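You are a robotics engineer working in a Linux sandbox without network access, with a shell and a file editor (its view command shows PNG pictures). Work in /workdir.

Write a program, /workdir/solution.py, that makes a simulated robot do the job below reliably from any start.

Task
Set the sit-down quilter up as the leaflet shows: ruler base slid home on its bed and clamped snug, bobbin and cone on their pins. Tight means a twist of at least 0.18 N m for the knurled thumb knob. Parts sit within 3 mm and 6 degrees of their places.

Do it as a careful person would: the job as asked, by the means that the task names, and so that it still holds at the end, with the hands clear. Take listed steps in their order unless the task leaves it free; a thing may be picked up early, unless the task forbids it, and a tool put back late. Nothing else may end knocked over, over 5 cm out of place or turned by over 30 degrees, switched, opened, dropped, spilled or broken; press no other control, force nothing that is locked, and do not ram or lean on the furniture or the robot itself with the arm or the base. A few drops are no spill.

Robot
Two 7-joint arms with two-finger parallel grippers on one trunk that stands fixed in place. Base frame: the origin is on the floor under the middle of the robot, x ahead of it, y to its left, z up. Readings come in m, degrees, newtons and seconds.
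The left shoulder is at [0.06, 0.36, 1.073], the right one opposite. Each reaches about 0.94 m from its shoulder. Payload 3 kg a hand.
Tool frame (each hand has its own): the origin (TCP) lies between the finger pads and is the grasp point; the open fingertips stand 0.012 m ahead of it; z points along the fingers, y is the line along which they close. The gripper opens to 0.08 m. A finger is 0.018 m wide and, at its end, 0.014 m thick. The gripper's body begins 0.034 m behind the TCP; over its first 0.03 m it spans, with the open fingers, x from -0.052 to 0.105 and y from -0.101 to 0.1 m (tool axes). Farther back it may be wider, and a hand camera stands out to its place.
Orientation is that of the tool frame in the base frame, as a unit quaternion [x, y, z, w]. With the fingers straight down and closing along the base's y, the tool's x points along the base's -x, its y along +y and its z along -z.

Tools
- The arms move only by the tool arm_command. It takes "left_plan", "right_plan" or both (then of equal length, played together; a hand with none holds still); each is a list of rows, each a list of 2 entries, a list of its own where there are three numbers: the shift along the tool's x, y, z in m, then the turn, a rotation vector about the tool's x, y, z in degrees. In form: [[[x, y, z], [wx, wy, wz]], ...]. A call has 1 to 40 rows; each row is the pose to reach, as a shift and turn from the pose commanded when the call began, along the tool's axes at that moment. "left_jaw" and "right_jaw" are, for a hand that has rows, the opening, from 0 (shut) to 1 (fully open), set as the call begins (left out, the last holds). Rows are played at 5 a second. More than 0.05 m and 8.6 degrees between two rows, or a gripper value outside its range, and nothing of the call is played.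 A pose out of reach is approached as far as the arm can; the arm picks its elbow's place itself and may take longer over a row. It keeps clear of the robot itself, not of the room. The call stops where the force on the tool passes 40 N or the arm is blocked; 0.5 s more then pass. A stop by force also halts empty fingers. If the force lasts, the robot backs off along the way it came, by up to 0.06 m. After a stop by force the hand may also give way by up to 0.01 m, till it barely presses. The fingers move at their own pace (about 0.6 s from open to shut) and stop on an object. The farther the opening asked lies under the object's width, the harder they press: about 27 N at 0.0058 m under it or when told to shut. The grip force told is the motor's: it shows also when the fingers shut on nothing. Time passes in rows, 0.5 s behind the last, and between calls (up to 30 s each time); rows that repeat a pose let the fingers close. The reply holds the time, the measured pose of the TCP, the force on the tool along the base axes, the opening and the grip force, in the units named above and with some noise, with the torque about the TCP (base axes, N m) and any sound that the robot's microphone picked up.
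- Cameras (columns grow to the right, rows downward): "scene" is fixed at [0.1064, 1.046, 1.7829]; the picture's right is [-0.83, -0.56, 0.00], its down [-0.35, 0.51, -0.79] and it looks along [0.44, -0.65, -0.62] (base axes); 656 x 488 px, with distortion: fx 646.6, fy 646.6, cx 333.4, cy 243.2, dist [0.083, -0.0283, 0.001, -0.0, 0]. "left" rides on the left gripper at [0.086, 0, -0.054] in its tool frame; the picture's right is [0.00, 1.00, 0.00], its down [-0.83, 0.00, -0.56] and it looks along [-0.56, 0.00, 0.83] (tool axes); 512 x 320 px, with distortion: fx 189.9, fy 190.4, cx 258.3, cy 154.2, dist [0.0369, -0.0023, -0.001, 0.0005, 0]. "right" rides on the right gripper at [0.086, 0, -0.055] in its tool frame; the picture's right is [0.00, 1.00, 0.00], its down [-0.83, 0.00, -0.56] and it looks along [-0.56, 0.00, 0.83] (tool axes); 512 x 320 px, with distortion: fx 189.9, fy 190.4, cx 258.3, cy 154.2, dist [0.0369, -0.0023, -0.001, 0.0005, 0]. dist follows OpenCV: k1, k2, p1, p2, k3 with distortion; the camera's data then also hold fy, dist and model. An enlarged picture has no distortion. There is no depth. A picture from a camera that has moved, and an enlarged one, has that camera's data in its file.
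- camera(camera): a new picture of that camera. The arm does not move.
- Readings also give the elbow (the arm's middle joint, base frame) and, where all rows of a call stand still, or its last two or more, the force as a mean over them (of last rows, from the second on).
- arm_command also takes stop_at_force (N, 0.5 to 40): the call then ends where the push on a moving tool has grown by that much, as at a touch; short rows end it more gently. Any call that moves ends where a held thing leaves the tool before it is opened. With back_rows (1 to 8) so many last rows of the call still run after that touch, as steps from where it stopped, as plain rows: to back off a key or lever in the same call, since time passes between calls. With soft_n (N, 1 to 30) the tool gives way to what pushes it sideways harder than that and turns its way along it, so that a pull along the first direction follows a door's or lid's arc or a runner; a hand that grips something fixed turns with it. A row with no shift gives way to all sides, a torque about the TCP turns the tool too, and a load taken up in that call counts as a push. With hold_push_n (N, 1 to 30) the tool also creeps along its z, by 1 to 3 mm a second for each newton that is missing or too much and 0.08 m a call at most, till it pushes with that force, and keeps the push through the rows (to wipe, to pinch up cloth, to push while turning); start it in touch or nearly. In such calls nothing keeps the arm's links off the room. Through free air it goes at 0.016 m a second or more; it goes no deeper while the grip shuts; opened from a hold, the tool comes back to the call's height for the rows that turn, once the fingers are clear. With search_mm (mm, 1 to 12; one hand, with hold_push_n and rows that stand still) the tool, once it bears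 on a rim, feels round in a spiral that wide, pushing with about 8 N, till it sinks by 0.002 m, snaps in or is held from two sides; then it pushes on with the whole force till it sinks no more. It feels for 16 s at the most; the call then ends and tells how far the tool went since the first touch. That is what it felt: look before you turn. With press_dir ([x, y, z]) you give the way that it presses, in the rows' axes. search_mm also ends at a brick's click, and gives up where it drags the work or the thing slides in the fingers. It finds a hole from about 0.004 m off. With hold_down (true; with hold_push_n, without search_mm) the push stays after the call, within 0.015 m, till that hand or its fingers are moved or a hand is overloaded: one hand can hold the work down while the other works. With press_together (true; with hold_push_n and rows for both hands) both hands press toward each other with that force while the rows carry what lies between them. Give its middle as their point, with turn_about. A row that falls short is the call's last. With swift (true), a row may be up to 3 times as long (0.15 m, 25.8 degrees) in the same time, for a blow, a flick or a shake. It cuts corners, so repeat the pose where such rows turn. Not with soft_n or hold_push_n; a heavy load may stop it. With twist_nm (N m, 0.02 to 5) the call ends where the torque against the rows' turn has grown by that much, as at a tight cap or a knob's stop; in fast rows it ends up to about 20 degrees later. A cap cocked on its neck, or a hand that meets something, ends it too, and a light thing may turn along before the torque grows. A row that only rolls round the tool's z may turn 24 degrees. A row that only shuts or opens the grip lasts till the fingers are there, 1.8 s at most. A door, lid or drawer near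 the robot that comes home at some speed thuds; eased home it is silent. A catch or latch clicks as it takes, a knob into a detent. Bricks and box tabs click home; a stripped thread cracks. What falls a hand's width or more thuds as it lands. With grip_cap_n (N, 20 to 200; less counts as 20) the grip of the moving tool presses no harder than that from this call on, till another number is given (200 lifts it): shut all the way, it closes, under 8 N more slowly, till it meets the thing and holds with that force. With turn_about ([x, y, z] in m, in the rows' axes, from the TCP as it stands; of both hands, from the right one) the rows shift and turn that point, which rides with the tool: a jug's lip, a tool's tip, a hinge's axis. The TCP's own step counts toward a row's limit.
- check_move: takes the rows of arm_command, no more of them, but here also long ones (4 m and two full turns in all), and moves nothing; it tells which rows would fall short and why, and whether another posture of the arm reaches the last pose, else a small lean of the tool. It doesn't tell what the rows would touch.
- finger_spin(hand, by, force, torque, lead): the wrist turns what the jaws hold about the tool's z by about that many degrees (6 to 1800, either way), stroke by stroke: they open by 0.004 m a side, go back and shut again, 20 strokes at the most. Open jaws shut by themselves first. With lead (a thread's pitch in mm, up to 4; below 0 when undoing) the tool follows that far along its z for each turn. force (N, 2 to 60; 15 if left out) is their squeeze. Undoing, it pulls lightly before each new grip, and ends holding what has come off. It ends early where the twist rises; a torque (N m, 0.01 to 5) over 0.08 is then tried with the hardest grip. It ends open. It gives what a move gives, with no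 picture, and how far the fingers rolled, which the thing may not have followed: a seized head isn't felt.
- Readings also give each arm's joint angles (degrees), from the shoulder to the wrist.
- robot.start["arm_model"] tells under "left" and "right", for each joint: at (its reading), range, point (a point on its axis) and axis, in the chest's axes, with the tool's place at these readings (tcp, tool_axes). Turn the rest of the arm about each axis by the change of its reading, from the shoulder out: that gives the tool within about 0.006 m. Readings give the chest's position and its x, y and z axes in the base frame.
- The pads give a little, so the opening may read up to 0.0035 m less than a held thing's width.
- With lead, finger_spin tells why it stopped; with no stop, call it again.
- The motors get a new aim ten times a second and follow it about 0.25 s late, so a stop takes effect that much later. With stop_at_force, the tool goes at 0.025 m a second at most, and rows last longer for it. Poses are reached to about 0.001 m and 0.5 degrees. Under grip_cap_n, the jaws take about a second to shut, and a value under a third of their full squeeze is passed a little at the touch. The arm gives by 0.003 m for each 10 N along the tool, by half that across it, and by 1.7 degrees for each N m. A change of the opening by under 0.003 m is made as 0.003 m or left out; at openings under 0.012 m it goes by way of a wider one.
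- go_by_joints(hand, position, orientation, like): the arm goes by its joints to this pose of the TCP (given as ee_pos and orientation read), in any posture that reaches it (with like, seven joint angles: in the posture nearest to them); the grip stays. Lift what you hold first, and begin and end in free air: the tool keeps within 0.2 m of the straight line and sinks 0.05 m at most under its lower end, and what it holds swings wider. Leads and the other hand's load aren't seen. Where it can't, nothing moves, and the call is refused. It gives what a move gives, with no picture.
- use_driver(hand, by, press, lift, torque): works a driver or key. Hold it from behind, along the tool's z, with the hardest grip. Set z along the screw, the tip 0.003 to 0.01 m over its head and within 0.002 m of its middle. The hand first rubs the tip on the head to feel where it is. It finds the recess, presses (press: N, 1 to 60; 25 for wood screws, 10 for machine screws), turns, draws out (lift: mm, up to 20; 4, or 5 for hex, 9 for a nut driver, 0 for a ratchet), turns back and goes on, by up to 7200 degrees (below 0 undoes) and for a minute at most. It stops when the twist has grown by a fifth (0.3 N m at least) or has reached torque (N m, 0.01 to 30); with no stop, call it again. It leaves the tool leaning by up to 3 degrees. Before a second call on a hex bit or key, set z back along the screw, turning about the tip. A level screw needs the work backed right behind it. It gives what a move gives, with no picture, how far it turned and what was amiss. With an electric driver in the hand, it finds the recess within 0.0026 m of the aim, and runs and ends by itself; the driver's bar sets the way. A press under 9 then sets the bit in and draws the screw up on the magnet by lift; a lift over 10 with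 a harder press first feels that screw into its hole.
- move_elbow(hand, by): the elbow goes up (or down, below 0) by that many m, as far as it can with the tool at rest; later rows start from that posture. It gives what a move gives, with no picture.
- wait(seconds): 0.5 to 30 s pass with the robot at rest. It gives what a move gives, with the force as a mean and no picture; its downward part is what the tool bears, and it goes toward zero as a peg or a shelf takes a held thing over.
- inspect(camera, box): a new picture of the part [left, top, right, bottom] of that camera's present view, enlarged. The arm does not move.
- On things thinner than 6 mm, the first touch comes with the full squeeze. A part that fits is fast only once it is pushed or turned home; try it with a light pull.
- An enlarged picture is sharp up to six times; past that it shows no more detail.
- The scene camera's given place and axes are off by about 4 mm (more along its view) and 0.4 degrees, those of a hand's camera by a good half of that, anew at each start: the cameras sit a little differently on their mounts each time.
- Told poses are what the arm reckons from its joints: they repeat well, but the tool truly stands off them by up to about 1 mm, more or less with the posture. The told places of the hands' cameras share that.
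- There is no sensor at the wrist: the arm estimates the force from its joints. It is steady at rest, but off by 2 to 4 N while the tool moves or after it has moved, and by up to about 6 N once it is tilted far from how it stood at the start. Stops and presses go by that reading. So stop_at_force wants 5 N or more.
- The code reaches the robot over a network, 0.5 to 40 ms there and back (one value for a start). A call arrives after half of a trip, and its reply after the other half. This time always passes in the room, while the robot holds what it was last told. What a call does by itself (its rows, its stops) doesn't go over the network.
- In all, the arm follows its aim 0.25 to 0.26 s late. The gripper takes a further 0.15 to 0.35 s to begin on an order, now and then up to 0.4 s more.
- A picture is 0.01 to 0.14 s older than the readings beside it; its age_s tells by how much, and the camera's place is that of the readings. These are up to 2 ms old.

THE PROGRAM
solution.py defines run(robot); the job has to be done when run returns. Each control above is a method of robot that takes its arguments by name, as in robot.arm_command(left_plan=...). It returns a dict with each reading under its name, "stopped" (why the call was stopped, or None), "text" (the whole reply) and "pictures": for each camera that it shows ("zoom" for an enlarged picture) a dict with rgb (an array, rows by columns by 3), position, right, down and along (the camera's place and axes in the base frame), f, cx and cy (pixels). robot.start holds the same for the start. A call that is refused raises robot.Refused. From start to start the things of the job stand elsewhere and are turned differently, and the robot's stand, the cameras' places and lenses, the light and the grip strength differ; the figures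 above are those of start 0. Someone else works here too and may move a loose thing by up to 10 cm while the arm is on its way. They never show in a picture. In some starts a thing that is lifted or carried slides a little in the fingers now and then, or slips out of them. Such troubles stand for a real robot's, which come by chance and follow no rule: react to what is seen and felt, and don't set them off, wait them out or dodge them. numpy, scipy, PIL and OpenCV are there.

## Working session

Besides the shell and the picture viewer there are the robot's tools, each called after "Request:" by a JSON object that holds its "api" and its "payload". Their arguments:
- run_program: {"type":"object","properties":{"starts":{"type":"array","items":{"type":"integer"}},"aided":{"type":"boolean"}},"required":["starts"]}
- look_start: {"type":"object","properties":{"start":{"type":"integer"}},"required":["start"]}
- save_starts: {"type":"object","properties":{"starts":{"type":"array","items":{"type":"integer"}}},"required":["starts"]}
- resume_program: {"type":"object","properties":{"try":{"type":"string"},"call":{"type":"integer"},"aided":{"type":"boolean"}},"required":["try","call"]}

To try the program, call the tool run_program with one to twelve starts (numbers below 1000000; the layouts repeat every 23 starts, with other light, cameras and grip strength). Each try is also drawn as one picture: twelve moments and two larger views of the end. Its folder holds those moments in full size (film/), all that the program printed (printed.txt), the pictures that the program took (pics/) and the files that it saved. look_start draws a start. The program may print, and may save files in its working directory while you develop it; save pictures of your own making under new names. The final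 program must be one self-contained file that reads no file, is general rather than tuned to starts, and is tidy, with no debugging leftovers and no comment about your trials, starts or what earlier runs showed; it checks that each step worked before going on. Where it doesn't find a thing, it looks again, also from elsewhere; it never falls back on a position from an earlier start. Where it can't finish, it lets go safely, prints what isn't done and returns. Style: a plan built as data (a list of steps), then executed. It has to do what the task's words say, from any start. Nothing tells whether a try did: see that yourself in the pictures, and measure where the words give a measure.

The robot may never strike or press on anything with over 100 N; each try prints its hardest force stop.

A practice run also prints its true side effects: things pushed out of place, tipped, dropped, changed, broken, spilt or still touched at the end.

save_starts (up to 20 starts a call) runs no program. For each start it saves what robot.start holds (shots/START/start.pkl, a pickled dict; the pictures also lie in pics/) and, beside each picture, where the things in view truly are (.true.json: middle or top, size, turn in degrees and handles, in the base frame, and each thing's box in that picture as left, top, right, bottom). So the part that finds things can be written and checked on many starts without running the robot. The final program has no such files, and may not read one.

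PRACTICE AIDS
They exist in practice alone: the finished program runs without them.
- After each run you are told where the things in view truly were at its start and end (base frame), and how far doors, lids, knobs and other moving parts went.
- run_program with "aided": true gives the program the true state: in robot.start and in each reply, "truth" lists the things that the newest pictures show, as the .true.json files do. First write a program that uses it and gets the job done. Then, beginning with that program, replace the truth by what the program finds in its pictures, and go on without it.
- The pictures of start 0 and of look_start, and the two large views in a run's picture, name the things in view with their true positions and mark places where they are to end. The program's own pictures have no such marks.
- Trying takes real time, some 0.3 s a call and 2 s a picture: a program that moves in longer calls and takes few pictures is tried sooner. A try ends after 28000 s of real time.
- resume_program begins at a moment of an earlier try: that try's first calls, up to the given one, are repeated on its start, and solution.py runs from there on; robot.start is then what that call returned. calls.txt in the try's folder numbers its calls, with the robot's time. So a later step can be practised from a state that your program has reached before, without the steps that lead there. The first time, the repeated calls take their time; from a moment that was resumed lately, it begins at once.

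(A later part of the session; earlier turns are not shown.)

```bash
cd /workdir/dev; cat d_model.py e_move.py
```

```text
# ---------------------------------------------------------------- what the things look like

TABLE = 0.74

# The machine: origin on the table under the middle of the bed's free end, x to the back, y off that end.
BED_TOP, BED_HALF = 0.14, 0.04
BOBBIN_SEAT, CONE_SEAT = vec(-0.1545, -0.269, 0.033), vec(-0.149, -0.354, 0.0215)
BOBBIN_PIN_LENGTH, CONE_PIN_LENGTH = 0.017, 0.06
BED = Block((-BED_HALF, -0.28, 0.089), (BED_HALF, 0, BED_TOP))
UPPER_WORKS = [Block((-0.046, -0.378, 0), (0.046, -0.272, 0.28)),
               Block((-0.033, -0.395, 0.235), (0.033, -0.09, 0.32)),
               Block((-0.036, -0.1, 0.21), (0.036, -0.025, 0.32)),
               Block((-0.05, -0.15, 0.26), (0, -0.115, 0.3)),
               Block((-0.009, -0.08, 0.155), (0.009, -0.05, 0.21))]
FOOT_PLATES = [(-0.06, -0.396, 0.06, -0.09), (-0.209, -0.396, -0.06, -0.232)]
PINS = [post(0.009, -0.015, BOBBIN_PIN_LENGTH, shift(*BOBBIN_SEAT)), post(0.007, 0, CONE_PIN_LENGTH, shift(*CONE_SEAT))]
MACHINE_BLOCKS = [BED, *UPPER_WORKS] + [Block((*p[:2], 0), (*p[2:], 0.018)) for p in FOOT_PLATES]
FOOT = Outline([prism(rounded(rectangle(*p), 0.004), 0, 0.017) for p in FOOT_PLATES], dark, [BED, *UPPER_WORKS])
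NEEDLE_PLATE = Outline([prism([(-0.0284, -0.0886), (0.0284, -0.0886), (0.0284, -0.0388), (0.0242, -0.0346),
                               (-0.0242, -0.0346), (-0.0284, -0.0388)], BED_TOP, BED_TOP + 0.0058)], dark, UPPER_WORKS)
CONE_PIN = [Outline([round_solid(0.0298, -0.004, 0) + CONE_SEAT, round_solid(0.006, 0, 0.055) + CONE_SEAT], None)]
BOBBIN_PIN = [Outline([round_solid(0.009, bottom, 0) + BOBBIN_SEAT], None,
                      [post(0.003, 0.0002, BOBBIN_PIN_LENGTH, shift(*BOBBIN_SEAT))]) for bottom in (-0.015, -0.0001)]

TABLE_FRONT, TABLE_END = -0.265, 0.45
TABLE_EDGE = Lines([[(TABLE_FRONT, -0.3, 0), (TABLE_FRONT, 0.42, 0), -X]], bright)
TABLE_TOP = Block((TABLE_FRONT, -1.5, -0.04), (0.4, TABLE_END, 0))
TABLE_FRAME = Block((TABLE_FRONT + 0.03, -1.5, -0.14), (0.4, TABLE_END, -0.04))
REGULATOR = [Block((-0.01, -1.3, 0), (0.4, -0.6, 0.07)), Block((-0.22, -1.3, 0), (0, -0.6, 0.014))]

# The leaflet: origin in the middle of its lower edge. Unless it is made out, all room that it may take is kept clear.
LEAFLET_FACE = turn(Y, 29) @ aimed((0, 0, 0), X, Y)
LEAFLET = Block((-0.212, 0, -0.003), (0.212, 0.302, 0.12), 0, LEAFLET_FACE)
LEAFLET_ROOM = Block((-0.29, 0, 0), (0.29, 0.34, 0.2), 0, shift(0.08, 0.16) @ LEAFLET_FACE)
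LEAFLET_MARKS = [Outline([apply(LEAFLET_FACE, prism(rectangle(*patch), 0, 0.0001)) for patch in patches], tint)
                 for tint, patches in ((None, [(-0.211, 0, 0.211, 0.299)]), (dark, [
                     (-0.188, 0.28, 0.199, 0.293), (-0.188, 0.009, -0.153, 0.045), (-0.153, 0.199, -0.134, 0.227),
                     (0.013, 0.052, 0.035, 0.072), (-0.12, 0.047, -0.103, 0.064), (0.158, 0.23, 0.178, 0.25)]))]

# The ruler base: origin on the plate's underside at the end of its slot, with the machine's axes when it is on.
PLATE, SLOT_HALF = 0.006, 0.029
FRONT, BACK, OPEN_END, SHUT_END = -0.075, 0.105, -0.14, 0.09
STUD, GUIDE = vec(-0.0808, -0.0552, -0.068), vec(-0.065, -0.0372, -0.068)
BRACKET = [Block((0.04, -0.086, 0), (0.058, 0.002, -0.004)), Block((0.04, -0.086, 0), (0.045, 0.002, -0.062)),
           Block((0.04, -0.075, 0), (0.045, -0.022, -0.082)), Block((0.028, -0.112, -0.052), (0.046, -0.08, -0.062))]
RODS = Block(STUD + (0, -0.007, -0.007), (0.04, GUIDE[1] + 0.004, STUD[2] + 0.007))
PLATE_RIM = rounded([(FRONT, OPEN_END), (-0.0345, OPEN_END), (-SLOT_HALF, -0.1275), (-SLOT_HALF, 0), (SLOT_HALF, 0),
                     (SLOT_HALF, -0.1275), (0.0345, OPEN_END), (BACK, OPEN_END), (BACK, SHUT_END), (FRONT, SHUT_END)],
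                    [0.016, 0, 0, 0, 0, 0, 0, 0.016, 0.016, 0.016])
PLATE_UNDERSIDE = Outline([prism(PLATE_RIM, 0, 0.0003)], cream, [RODS, *BRACKET])
PLATE_TOP = Outline([prism(PLATE_RIM, 0, PLATE)], cream, keep=lambda points: points[:, 2] > PLATE - 1e-4)
PLATE_BLOCKS = [Block((FRONT, OPEN_END, 0), (BACK, SHUT_END, PLATE))]


def rod(tip, radius, start, end, end_radius=None):
    """A round solid along x, from start to end behind a rod's tip."""
    return round_solid(radius, start, end, end_radius)[..., [2, 0, 1]] + tip


ROD_ENDS = [Outline([rod(STUD, 0.0029, 0, 0.0015, 0.0034), rod(STUD, 0.004, 0.003, 0.04), rod(STUD, 0.0061, 0.04, 0.05),
                     rod(GUIDE, 0.0017, 0, 0.002, 0.003), rod(GUIDE, 0.003, 0.002, 0.04)], None, PLATE_BLOCKS,
                    lambda points: points[:, 0] < -0.034),
            Outline([rod(STUD, 0.0029, 0, 0.0001), rod(GUIDE, 0.0017, 0, 0.0001)], None, PLATE_BLOCKS)]


def discs(spots, z, tint, hiders=()):
    return Outline([round_solid(r, z - 0.0001, z + 0.0001, at=(x, y)) for x, y, r in spots], tint, hiders)


class Part:
    """A loose thing.

    Its features are outlines to look for and its blocks the room it takes. Each of its stances lists
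    the poses in which it rests on one side. Its twins are poses with the same outline, which only its
    marks tell apart.
    """

    def __init__(self, name, features, blocks, stances, middle, radius, marks=(), twins=(), turned=True, sure=0.55):
        self.name, self.features, self.blocks, self.stances = name, features, blocks, stances
        self.middle, self.radius, self.marks, self.twins = vec(*middle), radius, list(marks), list(twins)
        self.turned, self.sure = turned, sure
        self.corners = np.vstack([apply(block.pose, list(itertools.product(
            *(np.linspace(-half, half, int(half / 0.02) + 2) for half in block.half)))) for block in blocks])

    def centre(self, pose):
        return apply(pose, self.middle)


def all_round(rest, last=360, step=10):
    return [turn(Z, yaw) @ rest for yaw in range(0, last, step)]


UPRIGHT = [np.eye(4)]


BASE = Part("ruler base", [PLATE_UNDERSIDE], PLATE_BLOCKS + BRACKET + [RODS],
            [all_round(shift(-0.015, -0.025, PLATE) @ turn(X, 180), step=8)], (0.015, -0.025, 0), 0.14, turned=False)

# The jaw: origin in the middle of the face marked OUT, y toward its top.
JAW_THICK, JAW_HOLES = 0.01, [(0.002, -0.025, 0.0045), (-0.016, -0.025, 0.0036)]
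JAW_FLIP = shift(z=-JAW_THICK) @ turn(Y, 180)
JAW_CORE = Block((-0.026, -0.038, -0.0095), (0.026, 0.038, -0.0005))
JAW = Part("clamp jaw", [Outline([prism(rectangle(-0.026, -0.038, 0.026, 0.038), -JAW_THICK, 0)], blue)],
           [Block((-0.026, -0.038, -JAW_THICK), (0.026, 0.038, 0))], [all_round(shift(z=JAW_THICK), 180)],
           (0, 0, -0.005), 0.04, [discs(JAW_HOLES, z, unblue, [JAW_CORE]) for z in (0, -JAW_THICK)],
           [turn(Z, 180), JAW_FLIP, JAW_FLIP @ turn(Z, 180)], turned=False)

# The turned parts: origin in the middle of the face that they stand on.
WASHER_THICK, KNOB_HEAD, KNOB_LENGTH, BOBBIN_HEIGHT = 0.0049, 0.0202, 0.048, 0.011
KNOB_LYING, CONE_LYING = shift(-0.02, 0, 0.0137) @ turn(Y, 90), shift(-0.048, 0, 0.0245) @ turn(Y, 93.5)
WASHER = Part("washer", [Outline([round_solid(0.0109, 0, WASHER_THICK)], yellow)], [post(0.0109, 0, WASHER_THICK)],
              [UPRIGHT], (0, 0, 0.0025), 0.011)
KNOB = Part("knob", [Outline([round_solid(0.0137, 0, KNOB_HEAD), round_solid(0.0075, KNOB_HEAD, KNOB_LENGTH)], None),
                     discs([(0, 0, 0.00415)], KNOB_LENGTH, dark, [post(0.006, 0, KNOB_LENGTH - 0.0005)])],
            [post(0.014, 0, KNOB_HEAD), post(0.008, 0, KNOB_LENGTH)], [UPRIGHT, all_round(KNOB_LYING)],
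            (0, 0, 0.02), 0.022, sure=0.45)
BOBBIN = Part("bobbin", [Outline([round_solid(0.0125, 0, BOBBIN_HEIGHT)], brassy)], [post(0.0125, 0, BOBBIN_HEIGHT)],
              [UPRIGHT], (0, 0, 0.0055), 0.013)
CONE = Part("cone", [Outline([round_solid(0.0235, 0.0088, 0.0868, 0.019)], purple)],
            [post(0.0245, 0, 0.05), post(0.0215, 0, 0.087), post(0.011, 0, 0.1)], [UPRIGHT, all_round(CONE_LYING)],
            (0, 0, 0.048), 0.035)

# The board that the clamp's parts are laid out on, the jaw and the washer on risers.
BOARD_TOP, RISER_TOP = 0.008, 0.016
BOARD = Part("parts board", [Outline([prism(rectangle(-0.09, -0.04, 0.09, 0.04), 0, BOARD_TOP)], brassy)],
             [Block((-0.09, -0.04, 0), (0.09, 0.04, BOARD_TOP))], [all_round(np.eye(4), 180)], (0, 0, 0.004), 0.08,
             turned=False, sure=0.28)
RISERS = [Block((-0.07, -0.036, 0), (0.07, 0.036, RISER_TOP)), Block((-0.02, -0.004, 0), (0.02, 0.004, 0.0215))]
LOOSE = [BASE, JAW, WASHER, KNOB, BOBBIN, CONE]


# ---------------------------------------------------------------- moving

NOMINAL_MOUNT = aimed((0.0856, 0, -0.0547), vec(-0.5624, 0, 0.8269), Y)
PADS = Lines([line for s in (-1, 1) for line in (
    [(0.0087, s * 0.04932, -0.0041), (0.0087, s * 0.04932, 0.0059), (0, s, 0)],
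    [(0.006, s * 0.04782, -0.0059), (-0.008, s * 0.04782, -0.0059), (0, s, 0)],
    [(0.0077, s * 0.041, 0.0103), (0.0077, s * 0.0475, 0.0103), (0, 0, 1)],
    [(-0.0089, s * 0.042, -0.0052), (-0.0089, s * 0.0475, -0.0052), (0, 0, -1)])], dark)
CAMERA = Block((0.02, -0.022, -0.1), (0.112, 0.022, -0.04))
WIDE_OPEN = 0.08


class Trouble(Exception):
    """A step did not work out."""


class Room:
    """The blocks that the arms must keep clear of, by the name of their thing."""

    def __init__(self):
        self.things = {"stand": [Block((-0.3, -0.6, 0), (0.21, 0.6, TABLE))]
                       + [post(0.09, TABLE, 0.9, shift(0.05, y)) for y in (-0.36, 0.36)],
                       "table": [Block((0.45, -2, TABLE - 0.04), (1.3, 2, TABLE))]}
        self.table_front, self.detours = None, []

    def blocks(self, skip=(), above=0.0):
        return [block for name, blocks in self.things.items() if name not in skip
                for block in blocks if block.top > above]

    def clearance(self, centres, radii, skip=(), above=0.0):
        """The least distance of balls (..., k, 3) from the things."""
        least = np.full(centres.shape[:-2], 1.0)
        low, high = (end(centres.reshape(-1, 3), 0) for end in (np.min, np.max))
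        for block in self.blocks(skip, above):
            if block.distance((low + high) / 2) - norm(high - low) / 2 < 0.1:
                least = np.minimum(least, (block.distance(centres) - radii).min(-1))
        return least

    def hand_room(self, poses, opening, skip=(), floor=0.0, near=()):
        """A hand's clearance; its fingers may come close to a floor of the given height and to the things named near."""
        balls = hand_balls(opening)
        body, fingers = balls[balls[:, 2] < -0.03], balls[balls[:, 2] >= -0.03]
        least = np.minimum(self.clearance(placed(poses, body), body[:, 3], skip),
                           self.clearance(placed(poses, fingers), fingers[:, 3], skip + near, floor + 0.001))
        corners = np.array([(x, y, 0.012) for x in (-0.009, 0.009) for y in (-opening / 2 - 0.014, opening / 2 + 0.014)])
        return np.where(placed(poses, corners)[..., 2].min(-1) > floor, least, -1)

    def ways(self, a, b, opening, load, skip):
        """The lowest clear ways for a hand with a load, one for each sense of turning, as lists of poses."""
        def room(poses):
            return min(self.hand_room(poses, opening, skip).min(), self.clearance(placed(poses, load), 0, skip).min())

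        needed = min(0.02, 0.85 * room([a, b]) - 0.001)
        tracks = [[vec(*point[:2], max(a[2, 3], b[2, 3]) + rise) for point in (a[:3, 3], *detour, b[:3, 3])]
                  for detour in [[]] + self.detours + [detour[::-1] for detour in self.detours]
                  for rise in (0, 0.025, 0.05, 0.09, 0.14, 0.22, 0.32)]
        tracks.sort(key=lambda points: norm(np.diff(points, axis=0), axis=1).sum() + 3 * points[0][2])
        for long_way in (False, True):
            for points in tracks:
                across = swept(a, b, points, long_way)
                way = [a, *between(a, across[0], 0.06, 90)[:-1], *across, *between(across[-1], b, 0.06, 90)]
                if room(way[1::3]) >= needed and room(along(way)) >= needed:
                    yield way
                    break

    def supports(self, spot, skip):
        """The heights of the low, flat tops at or near a spot."""
        return sorted({round(block.top, 4) for block in self.blocks(skip, TABLE - 0.001)
                       if block.top < TABLE + 0.02 and block.distance(vec(*spot[:2], block.top)) < 0.015})


def along(path):
    """The poses of a path, and two more between each pair of them."""
    return [path[0]] + [moved(a @ turn(rotation_to(a, b), k), k * (b[:3, 3] - a[:3, 3]))
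                        for a, b in zip(path, path[1:]) for k in (1 / 3, 2 / 3, 1)]


def placed(poses, balls):
    """The centres (..., k, 3) of balls that ride on each of the poses."""
    poses = np.asarray(poses)
    return np.einsum("...ij,kj->...ki", poses[..., :3, :3], balls[:, :3]) + poses[..., None, :3, 3]


class Hand:
    """One arm with its gripper and camera."""

    def __init__(self, robot, side, room, readings):
        self.robot, self.side, self.room, self.readings = robot, side, room, readings
        self.kin = Kinematics(robot.start, side)
        self.lens = robot.start["pictures"][side]
        self.mount = NOMINAL_MOUNT
        self.bias = (camera_pose(self.lens) @ inv(NOMINAL_MOUNT))[:3, 3] - self.pose[:3, 3]
        self.aim = self.pose
        self.part, self.seat, self.width, self.trail = None, None, None, []
        self.other = None
        self.random = np.random.default_rng(0)

    # Readings

    def read(self, name):
        return np.array(self.readings[f"{self.side}_{name}"], float)

    @property
    def pose(self):
        return frame(Rotation.from_quat(self.read("orientation")).as_matrix(), self.read("ee_pos"))

    @property
    def joints(self):
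        return self.read("joint angles")

    @property
    def gap(self):
        return float(self.read("finger_gap"))

    @property
    def load(self):
        """The pose of the part that the hand holds."""
        return self.pose @ self.seat

    @property
    def holding(self):
        return self.part is not None and self.gap > self.width - 0.004

    def call(self, control, **arguments):
        try:
            reply = getattr(self.robot, control)(**arguments)
        except self.robot.Refused as refusal:
            raise Trouble(f"{control} was refused: {refusal}") from refusal
        self.readings.update(reply)
        return reply

    # Looking

    def look(self, point, radius):
        """An enlarged view of the surroundings of a point."""
        local = apply(inv(self.pose @ self.mount), point)
        middle = self.lens["f"] * local[:2] / max(local[2], 0.02) + (self.lens["cx"], self.lens["cy"])
        size = vec(*self.lens["rgb"].shape[1::-1])
        half = np.clip(self.lens["f"] * radius / max(local[2], 0.02) / size[1], 1 / 12, 0.499) * size
        middle = np.clip(middle, half, size - 1 - half)
        return self.picture(np.r_[middle - half, middle + half])

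    def picture(self, box):
        picture = self.call("inspect", camera=self.side, box=[int(round(edge)) for edge in box])["pictures"]["zoom"]
        tool = moved(camera_pose(picture) @ inv(NOMINAL_MOUNT), -self.bias)
        view = View(picture, tool @ self.mount, [block.at(tool) for block in self.finger_blocks()])
        view.tool = tool
        return view

    def panorama(self):
        """The camera's whole view, and the two halves of what lies ahead of the fingers."""
        wide, high = self.lens["rgb"].shape[1::-1]
        return [self.picture(vec(*box) * (wide, high, wide, high))
                for box in ((0, 0, 0.998, 0.997), (0.06, 0.06, 0.56, 0.56), (0.45, 0.06, 0.95, 0.56))]

    def finger_blocks(self):
        y = self.gap / 2
        return [Block((-0.05, -0.102, -0.1), (0.021, 0.102, -0.033))] + [
            Block((-wide, s * (y + inner), back), (wide, s * (y + outer), front))
            for s in (-1, 1) for wide, inner, outer, back, front in
            ((0.0098, -0.001, 0.0155, -0.008, 0.0115), (0.0112, 0.005, 0.027, -0.035, -0.006))]

    def calibrate(self):
        """Finds how the camera sits on its mount, from the open fingers' pads."""
        views = [self.look(apply(self.pose, (0, s * 0.046, 0.001)), 0.018) for s in (-1, 1)]
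        tool = views[0].tool
        _, seen = scan([PADS], views, [tool], grid(*[(-0.0078, 0.0078, 0.0006)] * 3), 0.0005)
        about_camera = Lines([[*apply(inv(NOMINAL_MOUNT), line[:2]), line[2] @ NOMINAL_MOUNT[:3, :3]]
                              for line in PADS.lines], dark)
        for view in views:
            view.hiders = []
        seen, share = fit([about_camera], seen @ NOMINAL_MOUNT, views, level(0.002, 0.002, 0.1, 0.1), 0.0008)
        if share > 0.6:
            self.mount = NOMINAL_MOUNT @ inv(seen) @ tool @ NOMINAL_MOUNT
        return share > 0.6

    # Straight moves

    def send(self, poses, opening=None, **options):
        """Plays poses as rows; tells why the call was stopped, if it was."""
        options[f"{self.side}_plan"] = [[apply(inv(self.aim), pose[:3, 3]).tolist(), rotation_to(self.aim, pose).tolist()]
                                        for pose in poses]
        if opening is not None:
            options[f"{self.side}_jaw"] = float(np.clip(opening / WIDE_OPEN, 0, 1))
        stopped = self.call("arm_command", **options)["stopped"]
        distance, degrees = apart(self.pose, poses[-1])
        followed = not stopped and distance < 0.004 and degrees < 2 and not {"hold_push_n", "soft_n"} & set(options)
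        self.aim = poses[-1] if followed else self.pose
        return stopped

    def slide(self, *goals, step=0.03, degrees=7.0, rest=2, opening=None, **options):
        """Goes straight through the goals; tells why it stopped short, if it did."""
        poses = [pose for a, b in zip((self.aim,) + goals, goals) for pose in between(a, b, step, degrees)]
        poses += poses[-1:] * rest
        for first in range(0, len(poses), 40):
            stopped = self.send(poses[first:first + 40], opening if first == 0 else None, **options)
            if stopped:
                return stopped
        return None

    def go(self, *goals, **options):
        """Goes straight through free air to the last goal."""
        stopped = self.slide(*goals, **options)
        if stopped or apart(self.pose, goals[-1])[0] > 0.006:
            raise Trouble(f"the {self.side} hand did not get through ({stopped or 'out of reach'})")

    def settle(self, goal):
        """Takes out what is left between the tool and the goal."""
        for _ in range(3):
            miss = goal[:3, 3] - self.pose[:3, 3]
            if norm(miss) < 0.0006:
                break
            self.send([moved(self.aim, 0.6 * miss)] * 3)
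        self.aim = goal

    def fingers(self, opening):
        self.send([self.aim] * 6, opening)

    # Planning

    def body(self, joints):
        """Balls of the arm and a few round the hand, as centres and radii."""
        tool = self.kin.tool(joints)
        rough = np.array([(0, -0.06, -0.06, 0.06), (0, 0.06, -0.06, 0.06), (0.07, 0, -0.06, 0.04), (0, 0, -0.13, 0.06)])
        return np.concatenate([self.kin.balls(joints), placed(tool, rough)], 1), np.r_[ARM_BALLS[:, 4], rough[:, 3]]

    def arm_room(self, joints, with_other=True):
        """The clearance of the links from the room, of the hand from its shoulder, and between the arms."""
        centres, radii = self.body(joints)
        least = self.room.clearance(centres[:, 3:len(ARM_BALLS)], radii[3:len(ARM_BALLS)])
        own = norm(centres[:, 9:, None] - np.concatenate(
            [centres[:, :2], np.tile(self.kin.shoulder[:3, 3], (len(centres), 1, 1))], 1)[:, None], axis=-1)
        least = np.minimum(least, (own - radii[9:, None] - 0.09).min((1, 2)))
        if with_other:
            others, other_radii = self.other.body(self.other.joints)
            gaps = norm(centres[:, :, None] - others[0], axis=-1) - radii[:, None] - other_radii
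            least = np.minimum(least, gaps.min((1, 2)) - 0.03)
        return least

    def rate(self, starts, path, with_other=False):
        """How well (1 is ample, 0 is not at all) the path can be followed from each starting posture."""
        poses = [path[0]] + [pose for a, b in zip(path, path[1:]) for pose in between(a, b, 0.03, 8)]
        passed = self.kin.follow(starts, poses)
        flat = passed.reshape(-1, 7)
        good = np.minimum(self.kin.margin(flat) / 15, self.arm_room(flat, with_other) / 0.03)
        good = good.reshape(passed.shape[:2]).min(1)
        jump = np.abs(np.diff(passed, axis=1, prepend=passed[:, :1])).max((1, 2))
        missed = norm(self.kin.tool(passed[:, -1])[:, :3, 3] - path[-1][:3, 3], axis=1) > 0.002
        return np.where(missed, -1, np.minimum(np.minimum(good, 2 - jump / 15), 1))

    def posture_for(self, path, with_other=False):
        """The best starting posture for a path, as (rating, joints)."""
        starts = self.kin.solutions(path[0], 4.0)
        if len(starts):
            starts = starts[self.arm_room(starts, with_other) > 0]
        if not len(starts):
            return -1.0, None
        rating = self.rate(starts, path, with_other)
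        best = np.argmax(rating - norm(starts - self.joints, axis=1) / 1200)
        return rating[best], starts[best]

    def best_pose(self, options):
        """Of some (pose, cost), the one that leaves most room to hand and arm, or None."""
        rooms = self.room.hand_room([pose for pose, _ in options], WIDE_OPEN)
        costs = [cost + apart(self.pose, pose)[1] / 1500 for pose, cost in options]
        bounds = np.minimum(rooms / 0.04, 1) - costs - (rooms < 0.012)
        best = 0.2, None
        for index in np.argsort(-bounds)[:24]:
            if bounds[index] > best[0] + 0.05:
                value = min(bounds[index], self.posture_for([options[index][0]], True)[0] - costs[index])
                best = max(best, (value, options[index][0]), key=lambda choice: choice[0])
        return best[1]

    def free(self, a, b, needed):
        """Whether the straight way in joint space keeps the needed clearance."""
        joints = np.linspace(a, b, int(np.abs(b - a).max() / 3) + 2)
        return all(self.transit_room(joints[first::stride]).min() >= needed
                   for first, stride in ((len(joints) // 2, len(joints)), (0, 5), (0, 1)))

    def transit_room(self, joints):
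        tool = self.kin.tool(joints)
        least = np.minimum(self.arm_room(joints), self.room.hand_room(tool, self.gap))
        if self.part:
            load = placed(tool @ self.seat, self.part.corners)
            least = np.minimum(least, self.room.clearance(load, 0))
            x, _, z = load.mean(-2).T
            least = np.min([least, x - self.room.table_front + 0.04, TABLE + 0.5 - z], 0)
        return least

    def raised(self, joints, needed):
        """Postures (with how far they lead) that draw the tool up and toward the robot, clear of everything."""
        pose, found = self.kin.tool(joints)[0], [(0.0, joints)]
        for back, up in itertools.product((0, 0.06, 0.14), (0.03, 0.08, 0.15, 0.25, 0.35)):
            lifted = self.kin.follow(joints, between(pose, moved(pose, (-back, 0, up)), 0.05, 8))[0, -1]
            if self.kin.margin(lifted)[0] > 3 and self.free(joints, lifted, needed):
                found.append((back + up, lifted))
        return found

    def route(self, goal):
        """Postures that lead clear of everything to the goal posture: directly, or up, across and down."""
        start = self.joints
        needed = min(0.035, 0.85 * self.transit_room(np.array([start, goal])).min() - 0.002)
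        if self.free(start, goal, needed):
            return [start, goal]
        pairs = itertools.product(self.raised(start, needed), self.raised(goal, needed))
        for (_, a), (_, b) in sorted(pairs, key=lambda pair: pair[0][0] ** 2 + pair[1][0] ** 2)[:120]:
            if self.free(a, b, needed):
                return [start, a, b, goal]
        return self.roundabout(start, goal, needed)

    def roundabout(self, start, goal, needed):
        """A clear way between two postures, from two random trees grown toward each other."""
        trees = [[[start]], [[goal]]]
        for turn_number in range(1500):
            spread = 25 + turn_number / 4
            target = np.clip(start + self.random.random() * (goal - start) + spread * self.random.normal(size=7),
                             self.kin.low + 8, self.kin.high - 8)
            grown, facing = trees[turn_number % 2], trees[1 - turn_number % 2]
            branch = min(grown, key=lambda way: norm(way[-1] - target))
            target = branch[-1] + (target - branch[-1]) * min(1, 45 / norm(target - branch[-1]))
            if not self.free(branch[-1], target, needed):
                continue
            grown.append(branch + [target])
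            meeting = min(facing, key=lambda way: norm(way[-1] - target))
            if self.free(target, meeting[-1], needed):
                way = (grown[-1] + meeting[::-1])[::1 if turn_number % 2 == 0 else -1]
                short = [way.pop(0)]
                while way:
                    last = next((i for i in range(len(way) - 1, 0, -1) if self.free(short[-1], way[i], needed)), 0)
                    short.append(way[last])
                    way = way[last + 1:]
                return short
        raise Trouble(f"the {self.side} arm finds no clear way")

    def hop(self, joints):
        pose = self.kin.tool(joints)[0]
        self.trail += [self.joints, joints]
        stopped = self.call("go_by_joints", hand=self.side, position=pose[:3, 3].tolist(),
                            orientation=Rotation.from_matrix(pose[:3, :3]).as_quat().tolist(),
                            like=joints.tolist())["stopped"]
        self.aim = pose if not stopped and apart(self.pose, pose)[0] < 0.004 else self.pose
        if stopped:
            raise Trouble(f"the {self.side} arm was stopped on its way ({stopped})")

    def swing(self, goal):
        """Goes by the joints to a posture, in hops that are short enough to keep to the checked way."""
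        way = self.route(goal)
        for a, b in zip(way, way[1:]):
            for joints in np.linspace(a, b, int(np.ceil(np.abs(b - a).max() / 40)) + 1)[1:]:
                self.hop(joints)

    def postures_along(self, way, then, before=None):
        """Postures that keep the tool on a way and can then follow a path, or None.

        They begin at the present posture or, to plan ahead, at any from which the path before can be followed.
        """
        def toll(good, weight):
            return weight * (1 - good) ** 2 + 1000 * (good < 0.12)

        ways, costs = self.joints[None, None], np.zeros(1)
        if before:
            starts = self.kin.solutions(before[0], 4.0)
            ways = np.stack([starts, self.kin.follow(starts, along(before))[:, -1]], 1)
            costs = toll(self.rate(starts, before), 40)
        for pose in way:
            joints = self.kin.solutions(pose, 2.5)
            if not len(joints) or costs.min() > 1000:
                return None
            good = np.minimum(np.minimum(self.kin.margin(joints) / 15, self.arm_room(joints, not before) / 0.03), 1)
            steps = norm(joints[:, None] - ways[:, -1], axis=-1)
            totals = costs + (steps / 30) ** 3 + 1000 * (steps > 75)
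            ways = np.concatenate([ways[totals.argmin(1)], joints[:, None]], 1)
            costs = totals.min(1) + toll(good, 10)
        costs += toll(self.rate(ways[:, -1], then), 40)
        return ways[costs.argmin()] if costs.min() < 1000 else None

    def hop_along(self, postures):
        for joints in postures:
            if np.abs(joints - self.joints).max() > 1:
                self.hop(joints)

    def carry(self, path):
        """Brings what the hand holds to the start of a path, low over the table if the arm can."""
        for way in self.room.ways(self.aim, path[0], self.gap, apply(self.seat, self.part.corners), ()):
            postures = self.postures_along(way[1:], path)
            if postures is not None:
                self.hop_along(postures)
                return self.go(path[0])
        return self.travel(path)

    def just_ahead(self, path, rating):
        """Whether a short, straight move leads to the path, in a posture that follows it well enough."""
        distance, degrees = apart(self.pose, path[0])
        if distance > 0.2 or degrees > 30:
            return False
        passed = self.kin.follow(self.joints, between(self.pose, path[0], 0.02, 6))[0]
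        room = self.transit_room(np.vstack([self.joints, passed]))
        return (room.min() >= min(0.03, 0.85 * min(room[0], room[-1]) - 0.002)
                and self.rate(self.joints, [self.pose] + path, True)[0] >= rating)

    def travel(self, path, opening=None, posture=None):
        """Brings the tool to the start of a path, in the given posture or in one that can follow all of it."""
        if posture is None:
            rating, posture = self.posture_for(path, True)
            if rating <= 0:
                raise Trouble(f"the {self.side} arm cannot reach")
            if self.just_ahead(path, min(0.7, rating - 0.1)):
                posture = None
        if posture is not None:
            self.swing(posture)
        self.go(path[0], opening=opening)
```

```bash
cd /workdir/dev; cat f_find.py g_bench.py
```

```text
# ---------------------------------------------------------------- finding things

def likely_spots(part, views, spots, hiders, count):
    """Where, on a grid (rows, columns, 3) of spots, the pictures show a patch of the part's tint and size."""
    tint, cell = part.features[0].tint, norm(spots[0, 0] - spots[0, 1])
    best = np.zeros(spots.shape[:2])
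    for view in views:
        seen = view.shows(spots, hiders)
        if seen.any():
            strength = view.sample(tint or busy, 0.7, view.project(spots))
            patch, around = (ndimage.gaussian_filter(strength * seen, k * part.radius / cell)
                             / (ndimage.gaussian_filter(1.0 * seen, k * part.radius / cell) + 1e-6) for k in (0.4, 1.2))
            best = np.maximum(best, seen * (patch - np.maximum(around, np.median(strength[seen]))))
    peaks = np.argwhere((best == ndimage.maximum_filter(best, int(1.5 * part.radius / cell))) & (best > 0.004))
    return [spots[tuple(peak)] for peak in sorted(peaks, key=lambda peak: -best[tuple(peak)])[:count]]


def sharpest(views, point, hiders, count=3):
    """The views that show a point best, one for each place of a camera."""
    chosen = []
    for view in sorted(views, key=lambda view: norm(view.eye - point) / view.f):
        if view.shows(point, hiders, 12) and all(norm(view.eye - other.eye) > 0.01 for other in chosen):
            chosen.append(view)
    return chosen[:count]


def evidence(features, pose, views, width, hiders=()):
    """How well (up to 1) the tints inside and outside of the outlines agree with the pose."""
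    return scan(features, views, [pose], np.zeros((1, 3)), width, hiders)[0]


def match(part, stance, views, spot, heights, hiders):
    """The part's best pose of a stance, on a support near the spot, as (certainty, pose)."""
    views = sharpest(views, spot, hiders)
    spread, step = 0.5 * part.radius + 0.006, 0.0015 + 0.045 * part.radius
    offsets = grid((-spread, spread, step), (-spread, spread, step), (0, 0, 1))
    freedom = level(0.01, 0.0003, 6 if len(stance) > 1 else 0)
    features = part.features if stance is UPRIGHT else part.features[:1]
    found = [(0.0, None)]
    for height in heights if views else ():
        eye, z = views[0].eye, height + part.centre(stance[0])[2]
        x, y, _ = eye + (spot - eye) * (z - eye[2]) / (spot[2] - eye[2])
        score, pose = scan(features, views, [shift(x, y, height) @ rest for rest in stance], offsets, 0.75 * step, hiders)
        if score > 0.2:
            pose, share = fit(features, pose, views[:1], freedom, 1.2 * step, hiders)
            pose = max([pose] + [pose @ twin for twin in part.twins],
                       key=lambda pose: evidence(part.marks, pose, views[:1], 0.002, hiders))
            tints = min(evidence([feature], pose, views[:1], 0.6 * step, hiders) for feature in features)
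            found.append((share * tints, pose))
    return max(found, key=lambda candidate: candidate[0])


# ---------------------------------------------------------------- the bench: what lies where

DOWN = aimed((0, 0, 0), -Z, -X)
# Where a camera stands and what it looks at to search the table (the machine's frame).
VANTAGES = [((-0.27, 0.02, 0.36), (-0.13, 0.02, 0)), ((-0.27, -0.42, 0.36), (-0.1, -0.42, 0)),
            ((0.04, 0.16, 0.34), (0.07, -0.04, 0)), ((0.04, -0.54, 0.34), (0.07, -0.36, 0)),
            ((-0.2, 0.26, 0.38), (-0.05, 0.26, 0)), ((-0.27, -0.16, 0.2), (-0.05, -0.14, 0)),
            ((0.11, -0.2, 0.47), (0.11, -0.18, 0))]

# Ways round the ends of the machine.
DETOURS = [[(0.08, -0.52, 0), (-0.15, -0.52, 0)], [(0.04, 0.19, 0), (-0.18, 0.17, 0)], [(-0.19, -0.1, 0)]]


class Bench:
    """The two hands, the machine and the loose things as they were last seen."""

    def __init__(self, robot):
        self.room, readings = Room(), dict(robot.start)
        self.hands = self.left, self.right = [Hand(robot, side, self.room, readings) for side in ("left", "right")]
        self.left.other, self.right.other = self.right, self.left
        self.machine, self.table_front = None, None
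        self.poses, self.views = {}, []

    def note(self, part, pose):
        self.poses[part] = pose
        self.room.things[part.name] = [block.at(pose) for block in part.blocks]

    def forget(self, part):
        self.room.things.pop(part.name, None)

    def locate(self, part):
        if part.name not in self.room.things:
            self.find(part)

    def hiders(self, *skip):
        return self.room.blocks(("table", "stand", "risers", "parts board") + skip)

    def on_machine(self, pose):
        return inv(self.machine) @ pose

    def nearest_hands(self, point):
        return sorted(self.hands, key=lambda hand: norm(hand.kin.shoulder[:3, 3] - point))

    def stand_by(self, hand):
        rest = moved(DOWN, (0.45, 0.52 * hand.kin.outward, 1.14))
        if apart(hand.pose, rest)[0] > 0.05:
            hand.travel([rest], WIDE_OPEN)

    def face(self, hand, point, eyes):
        """Brings a hand's camera to the first of the places from where it can well look at the point."""
        options = []
        for rank, eye in enumerate(eyes):
            for roll in (0, 35, -35, 70, -70, 110, -110, 180):
                tool = aimed(eye, point - eye, np.cross(X + Z, point - eye)) @ turn(Z, roll) @ inv(NOMINAL_MOUNT)
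                options.append((tool, 0.05 * rank + abs(roll) / 900))
        tool = hand.best_pose(options)
        if tool is not None:
            hand.travel([tool], WIDE_OPEN)
        return tool is not None

    def find_machine(self):
        """Looks down on the table from both sides and finds the machine and the table's edge."""
        for x, middle in ((0.62, 0.03), (0.68, 0.2), (0.68, -0.15)):
            for hand in self.nearest_hands(vec(0, middle * 10, 1)):
                hand.travel([moved(DOWN, (x, middle + 0.25 * hand.kin.outward, 1.14))], WIDE_OPEN)
                if hand.mount is NOMINAL_MOUNT:
                    hand.calibrate()
            self.views = self.left.panorama() + self.right.panorama()
            rests = [on_plane(x + 0.18, middle + 0.12, TABLE, yaw) for yaw in range(-12, 13, 3)]
            _, pose = scan([FOOT, NEEDLE_PLATE], self.views[::3], rests,
                           grid((-0.15, 0.15, 0.008), (-0.28, 0.25, 0.008), (0, 0, 1)), 0.006)
            pose, share = fit([FOOT, NEEDLE_PLATE, *CONE_PIN], pose, self.views, level(0.02, 0, 4), 0.008)
            if share > 0.45:
                self.place_machine(pose)
                edge, _ = fit([TABLE_EDGE], pose, self.views, vec(0.02, 0, 0, 0, 0, 0), 0.012)
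                self.table_front = TABLE_FRONT + self.on_machine(edge)[0, 3]
                self.room.table_front = edge[0, 3] + TABLE_FRONT
                return self.find_leaflet()
        raise Trouble("the machine is not in sight")

    def place_machine(self, pose):
        self.machine = pose
        self.room.things["machine"] = [block.at(pose) for block in MACHINE_BLOCKS]
        self.room.things["pins"] = [block.at(pose) for block in PINS]
        self.room.things["table"] = [block.at(pose) for block in (TABLE_TOP, TABLE_FRAME)]
        self.room.things["regulator"] = [block.at(pose) for block in REGULATOR]
        self.room.detours = [list(apply(pose, points)) for points in DETOURS]

    def find_leaflet(self):
        views, hiders = self.views[:1], self.hiders("leaflet")
        rests = [self.machine @ on_plane(0.15, 0.15, 0, yaw) for yaw in range(-24, 25, 2)]
        _, pose = scan(LEAFLET_MARKS, views, rests, grid((-0.07, 0.07, 0.006), (-0.1, 0.1, 0.006), (0, 0, 1)), 0.005, hiders)
        pose, share = fit(LEAFLET_MARKS, pose, views, level(0.01, 0, 3), 0.008, hiders)
        print("  leaflet", round(share, 2), self.on_machine(pose)[:2, 3], round(yaw_of(pose)))  # dev
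        self.room.things["leaflet"] = [LEAFLET.at(pose) if share > 0.45 else LEAFLET_ROOM.at(self.machine)]
        return pose  # dev

    def match(self, part, views, spot):
        """The part's pose if the views show it near the spot. Only a part that was seen before may have toppled."""
        heights = [TABLE] if part in (BASE, BOARD) else self.room.supports(spot, (part.name, *(p.name for p in LOOSE)))
        for stance in part.stances[:None if part in self.poses else 1]:
            certainty, pose = match(part, stance, views, spot, heights, self.hiders(part.name))
            print("    match", part.name, np.round(spot, 3), round(certainty, 2))  # dev
            if certainty >= part.sure:
                return pose
        return None

    def search(self, part, views, hand=None):
        """Notes the part where the views show it; a hand's camera, if given, enlarges each likely spot."""
        xs, ys = np.meshgrid(np.arange(-0.26, 0.17, 0.004), np.arange(-0.6, 0.44, 0.004))
        spots = apply(self.machine, np.stack([xs, ys, 0 * xs + 0.006 + part.centre(part.stances[0][0])[2]], -1))
        likely = likely_spots(part, views, spots, self.hiders(part.name), 5)
        if part is BASE:
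            likely = list(spots[-35:60:-35, 12:-20:32].reshape(-1, 3))
        if part is KNOB and BOARD in self.poses:
            likely = [apply(self.poses[BOARD], (x, 0, 0.028)) for x in (-0.0685, 0.0685)] + likely
        for spot in ([part.centre(self.poses[part])] if part in self.poses else []) + likely:
            pose = self.match(part, views, spot)
            if pose is None and hand and part.radius < 0.05:
                pose = self.match(part, [hand.look(spot, 3 * part.radius)], spot)
            if pose is not None:
                self.note(part, pose)
                return True
        return False

    def find(self, part):
        """Looks for a part from one vantage after another, those near its last place first."""
        self.forget(part)
        vantages = [apply(self.machine, pair) for pair in VANTAGES]
        if part in self.poses:
            vantages.sort(key=lambda pair: norm(pair[1] - self.poses[part][:3, 3]))
        for eye, point in vantages:
            eyes = [eye + offset for offset in (0 * X, 0.05 * Z, -0.05 * X, 0.1 * Z - 0.08 * X)]
            for hand in self.nearest_hands(eye):
                self.stand_by(hand.other)
                if self.face(hand, point, eyes):
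                    if self.search(part, [hand.look(point, 1), hand.look(point, 0.15)], hand):
                        return
                    break
        raise Trouble(f"the {part.name} is not to be seen")

    def take_stock(self):
        """Finds the machine and every loose thing."""
        self.find_machine()
        self.stock(JAW)
        missing = [part for part in (BOARD, JAW, BASE, CONE, WASHER, KNOB, BOBBIN) if not self.stock(part)]
        for part in missing:
            self.find(part)

    def stock(self, part):
        found = self.search(part, self.views)
        if found and part is BOARD:
            self.room.things["risers"] = [block.at(self.poses[BOARD]) for block in RISERS]
        return found
```

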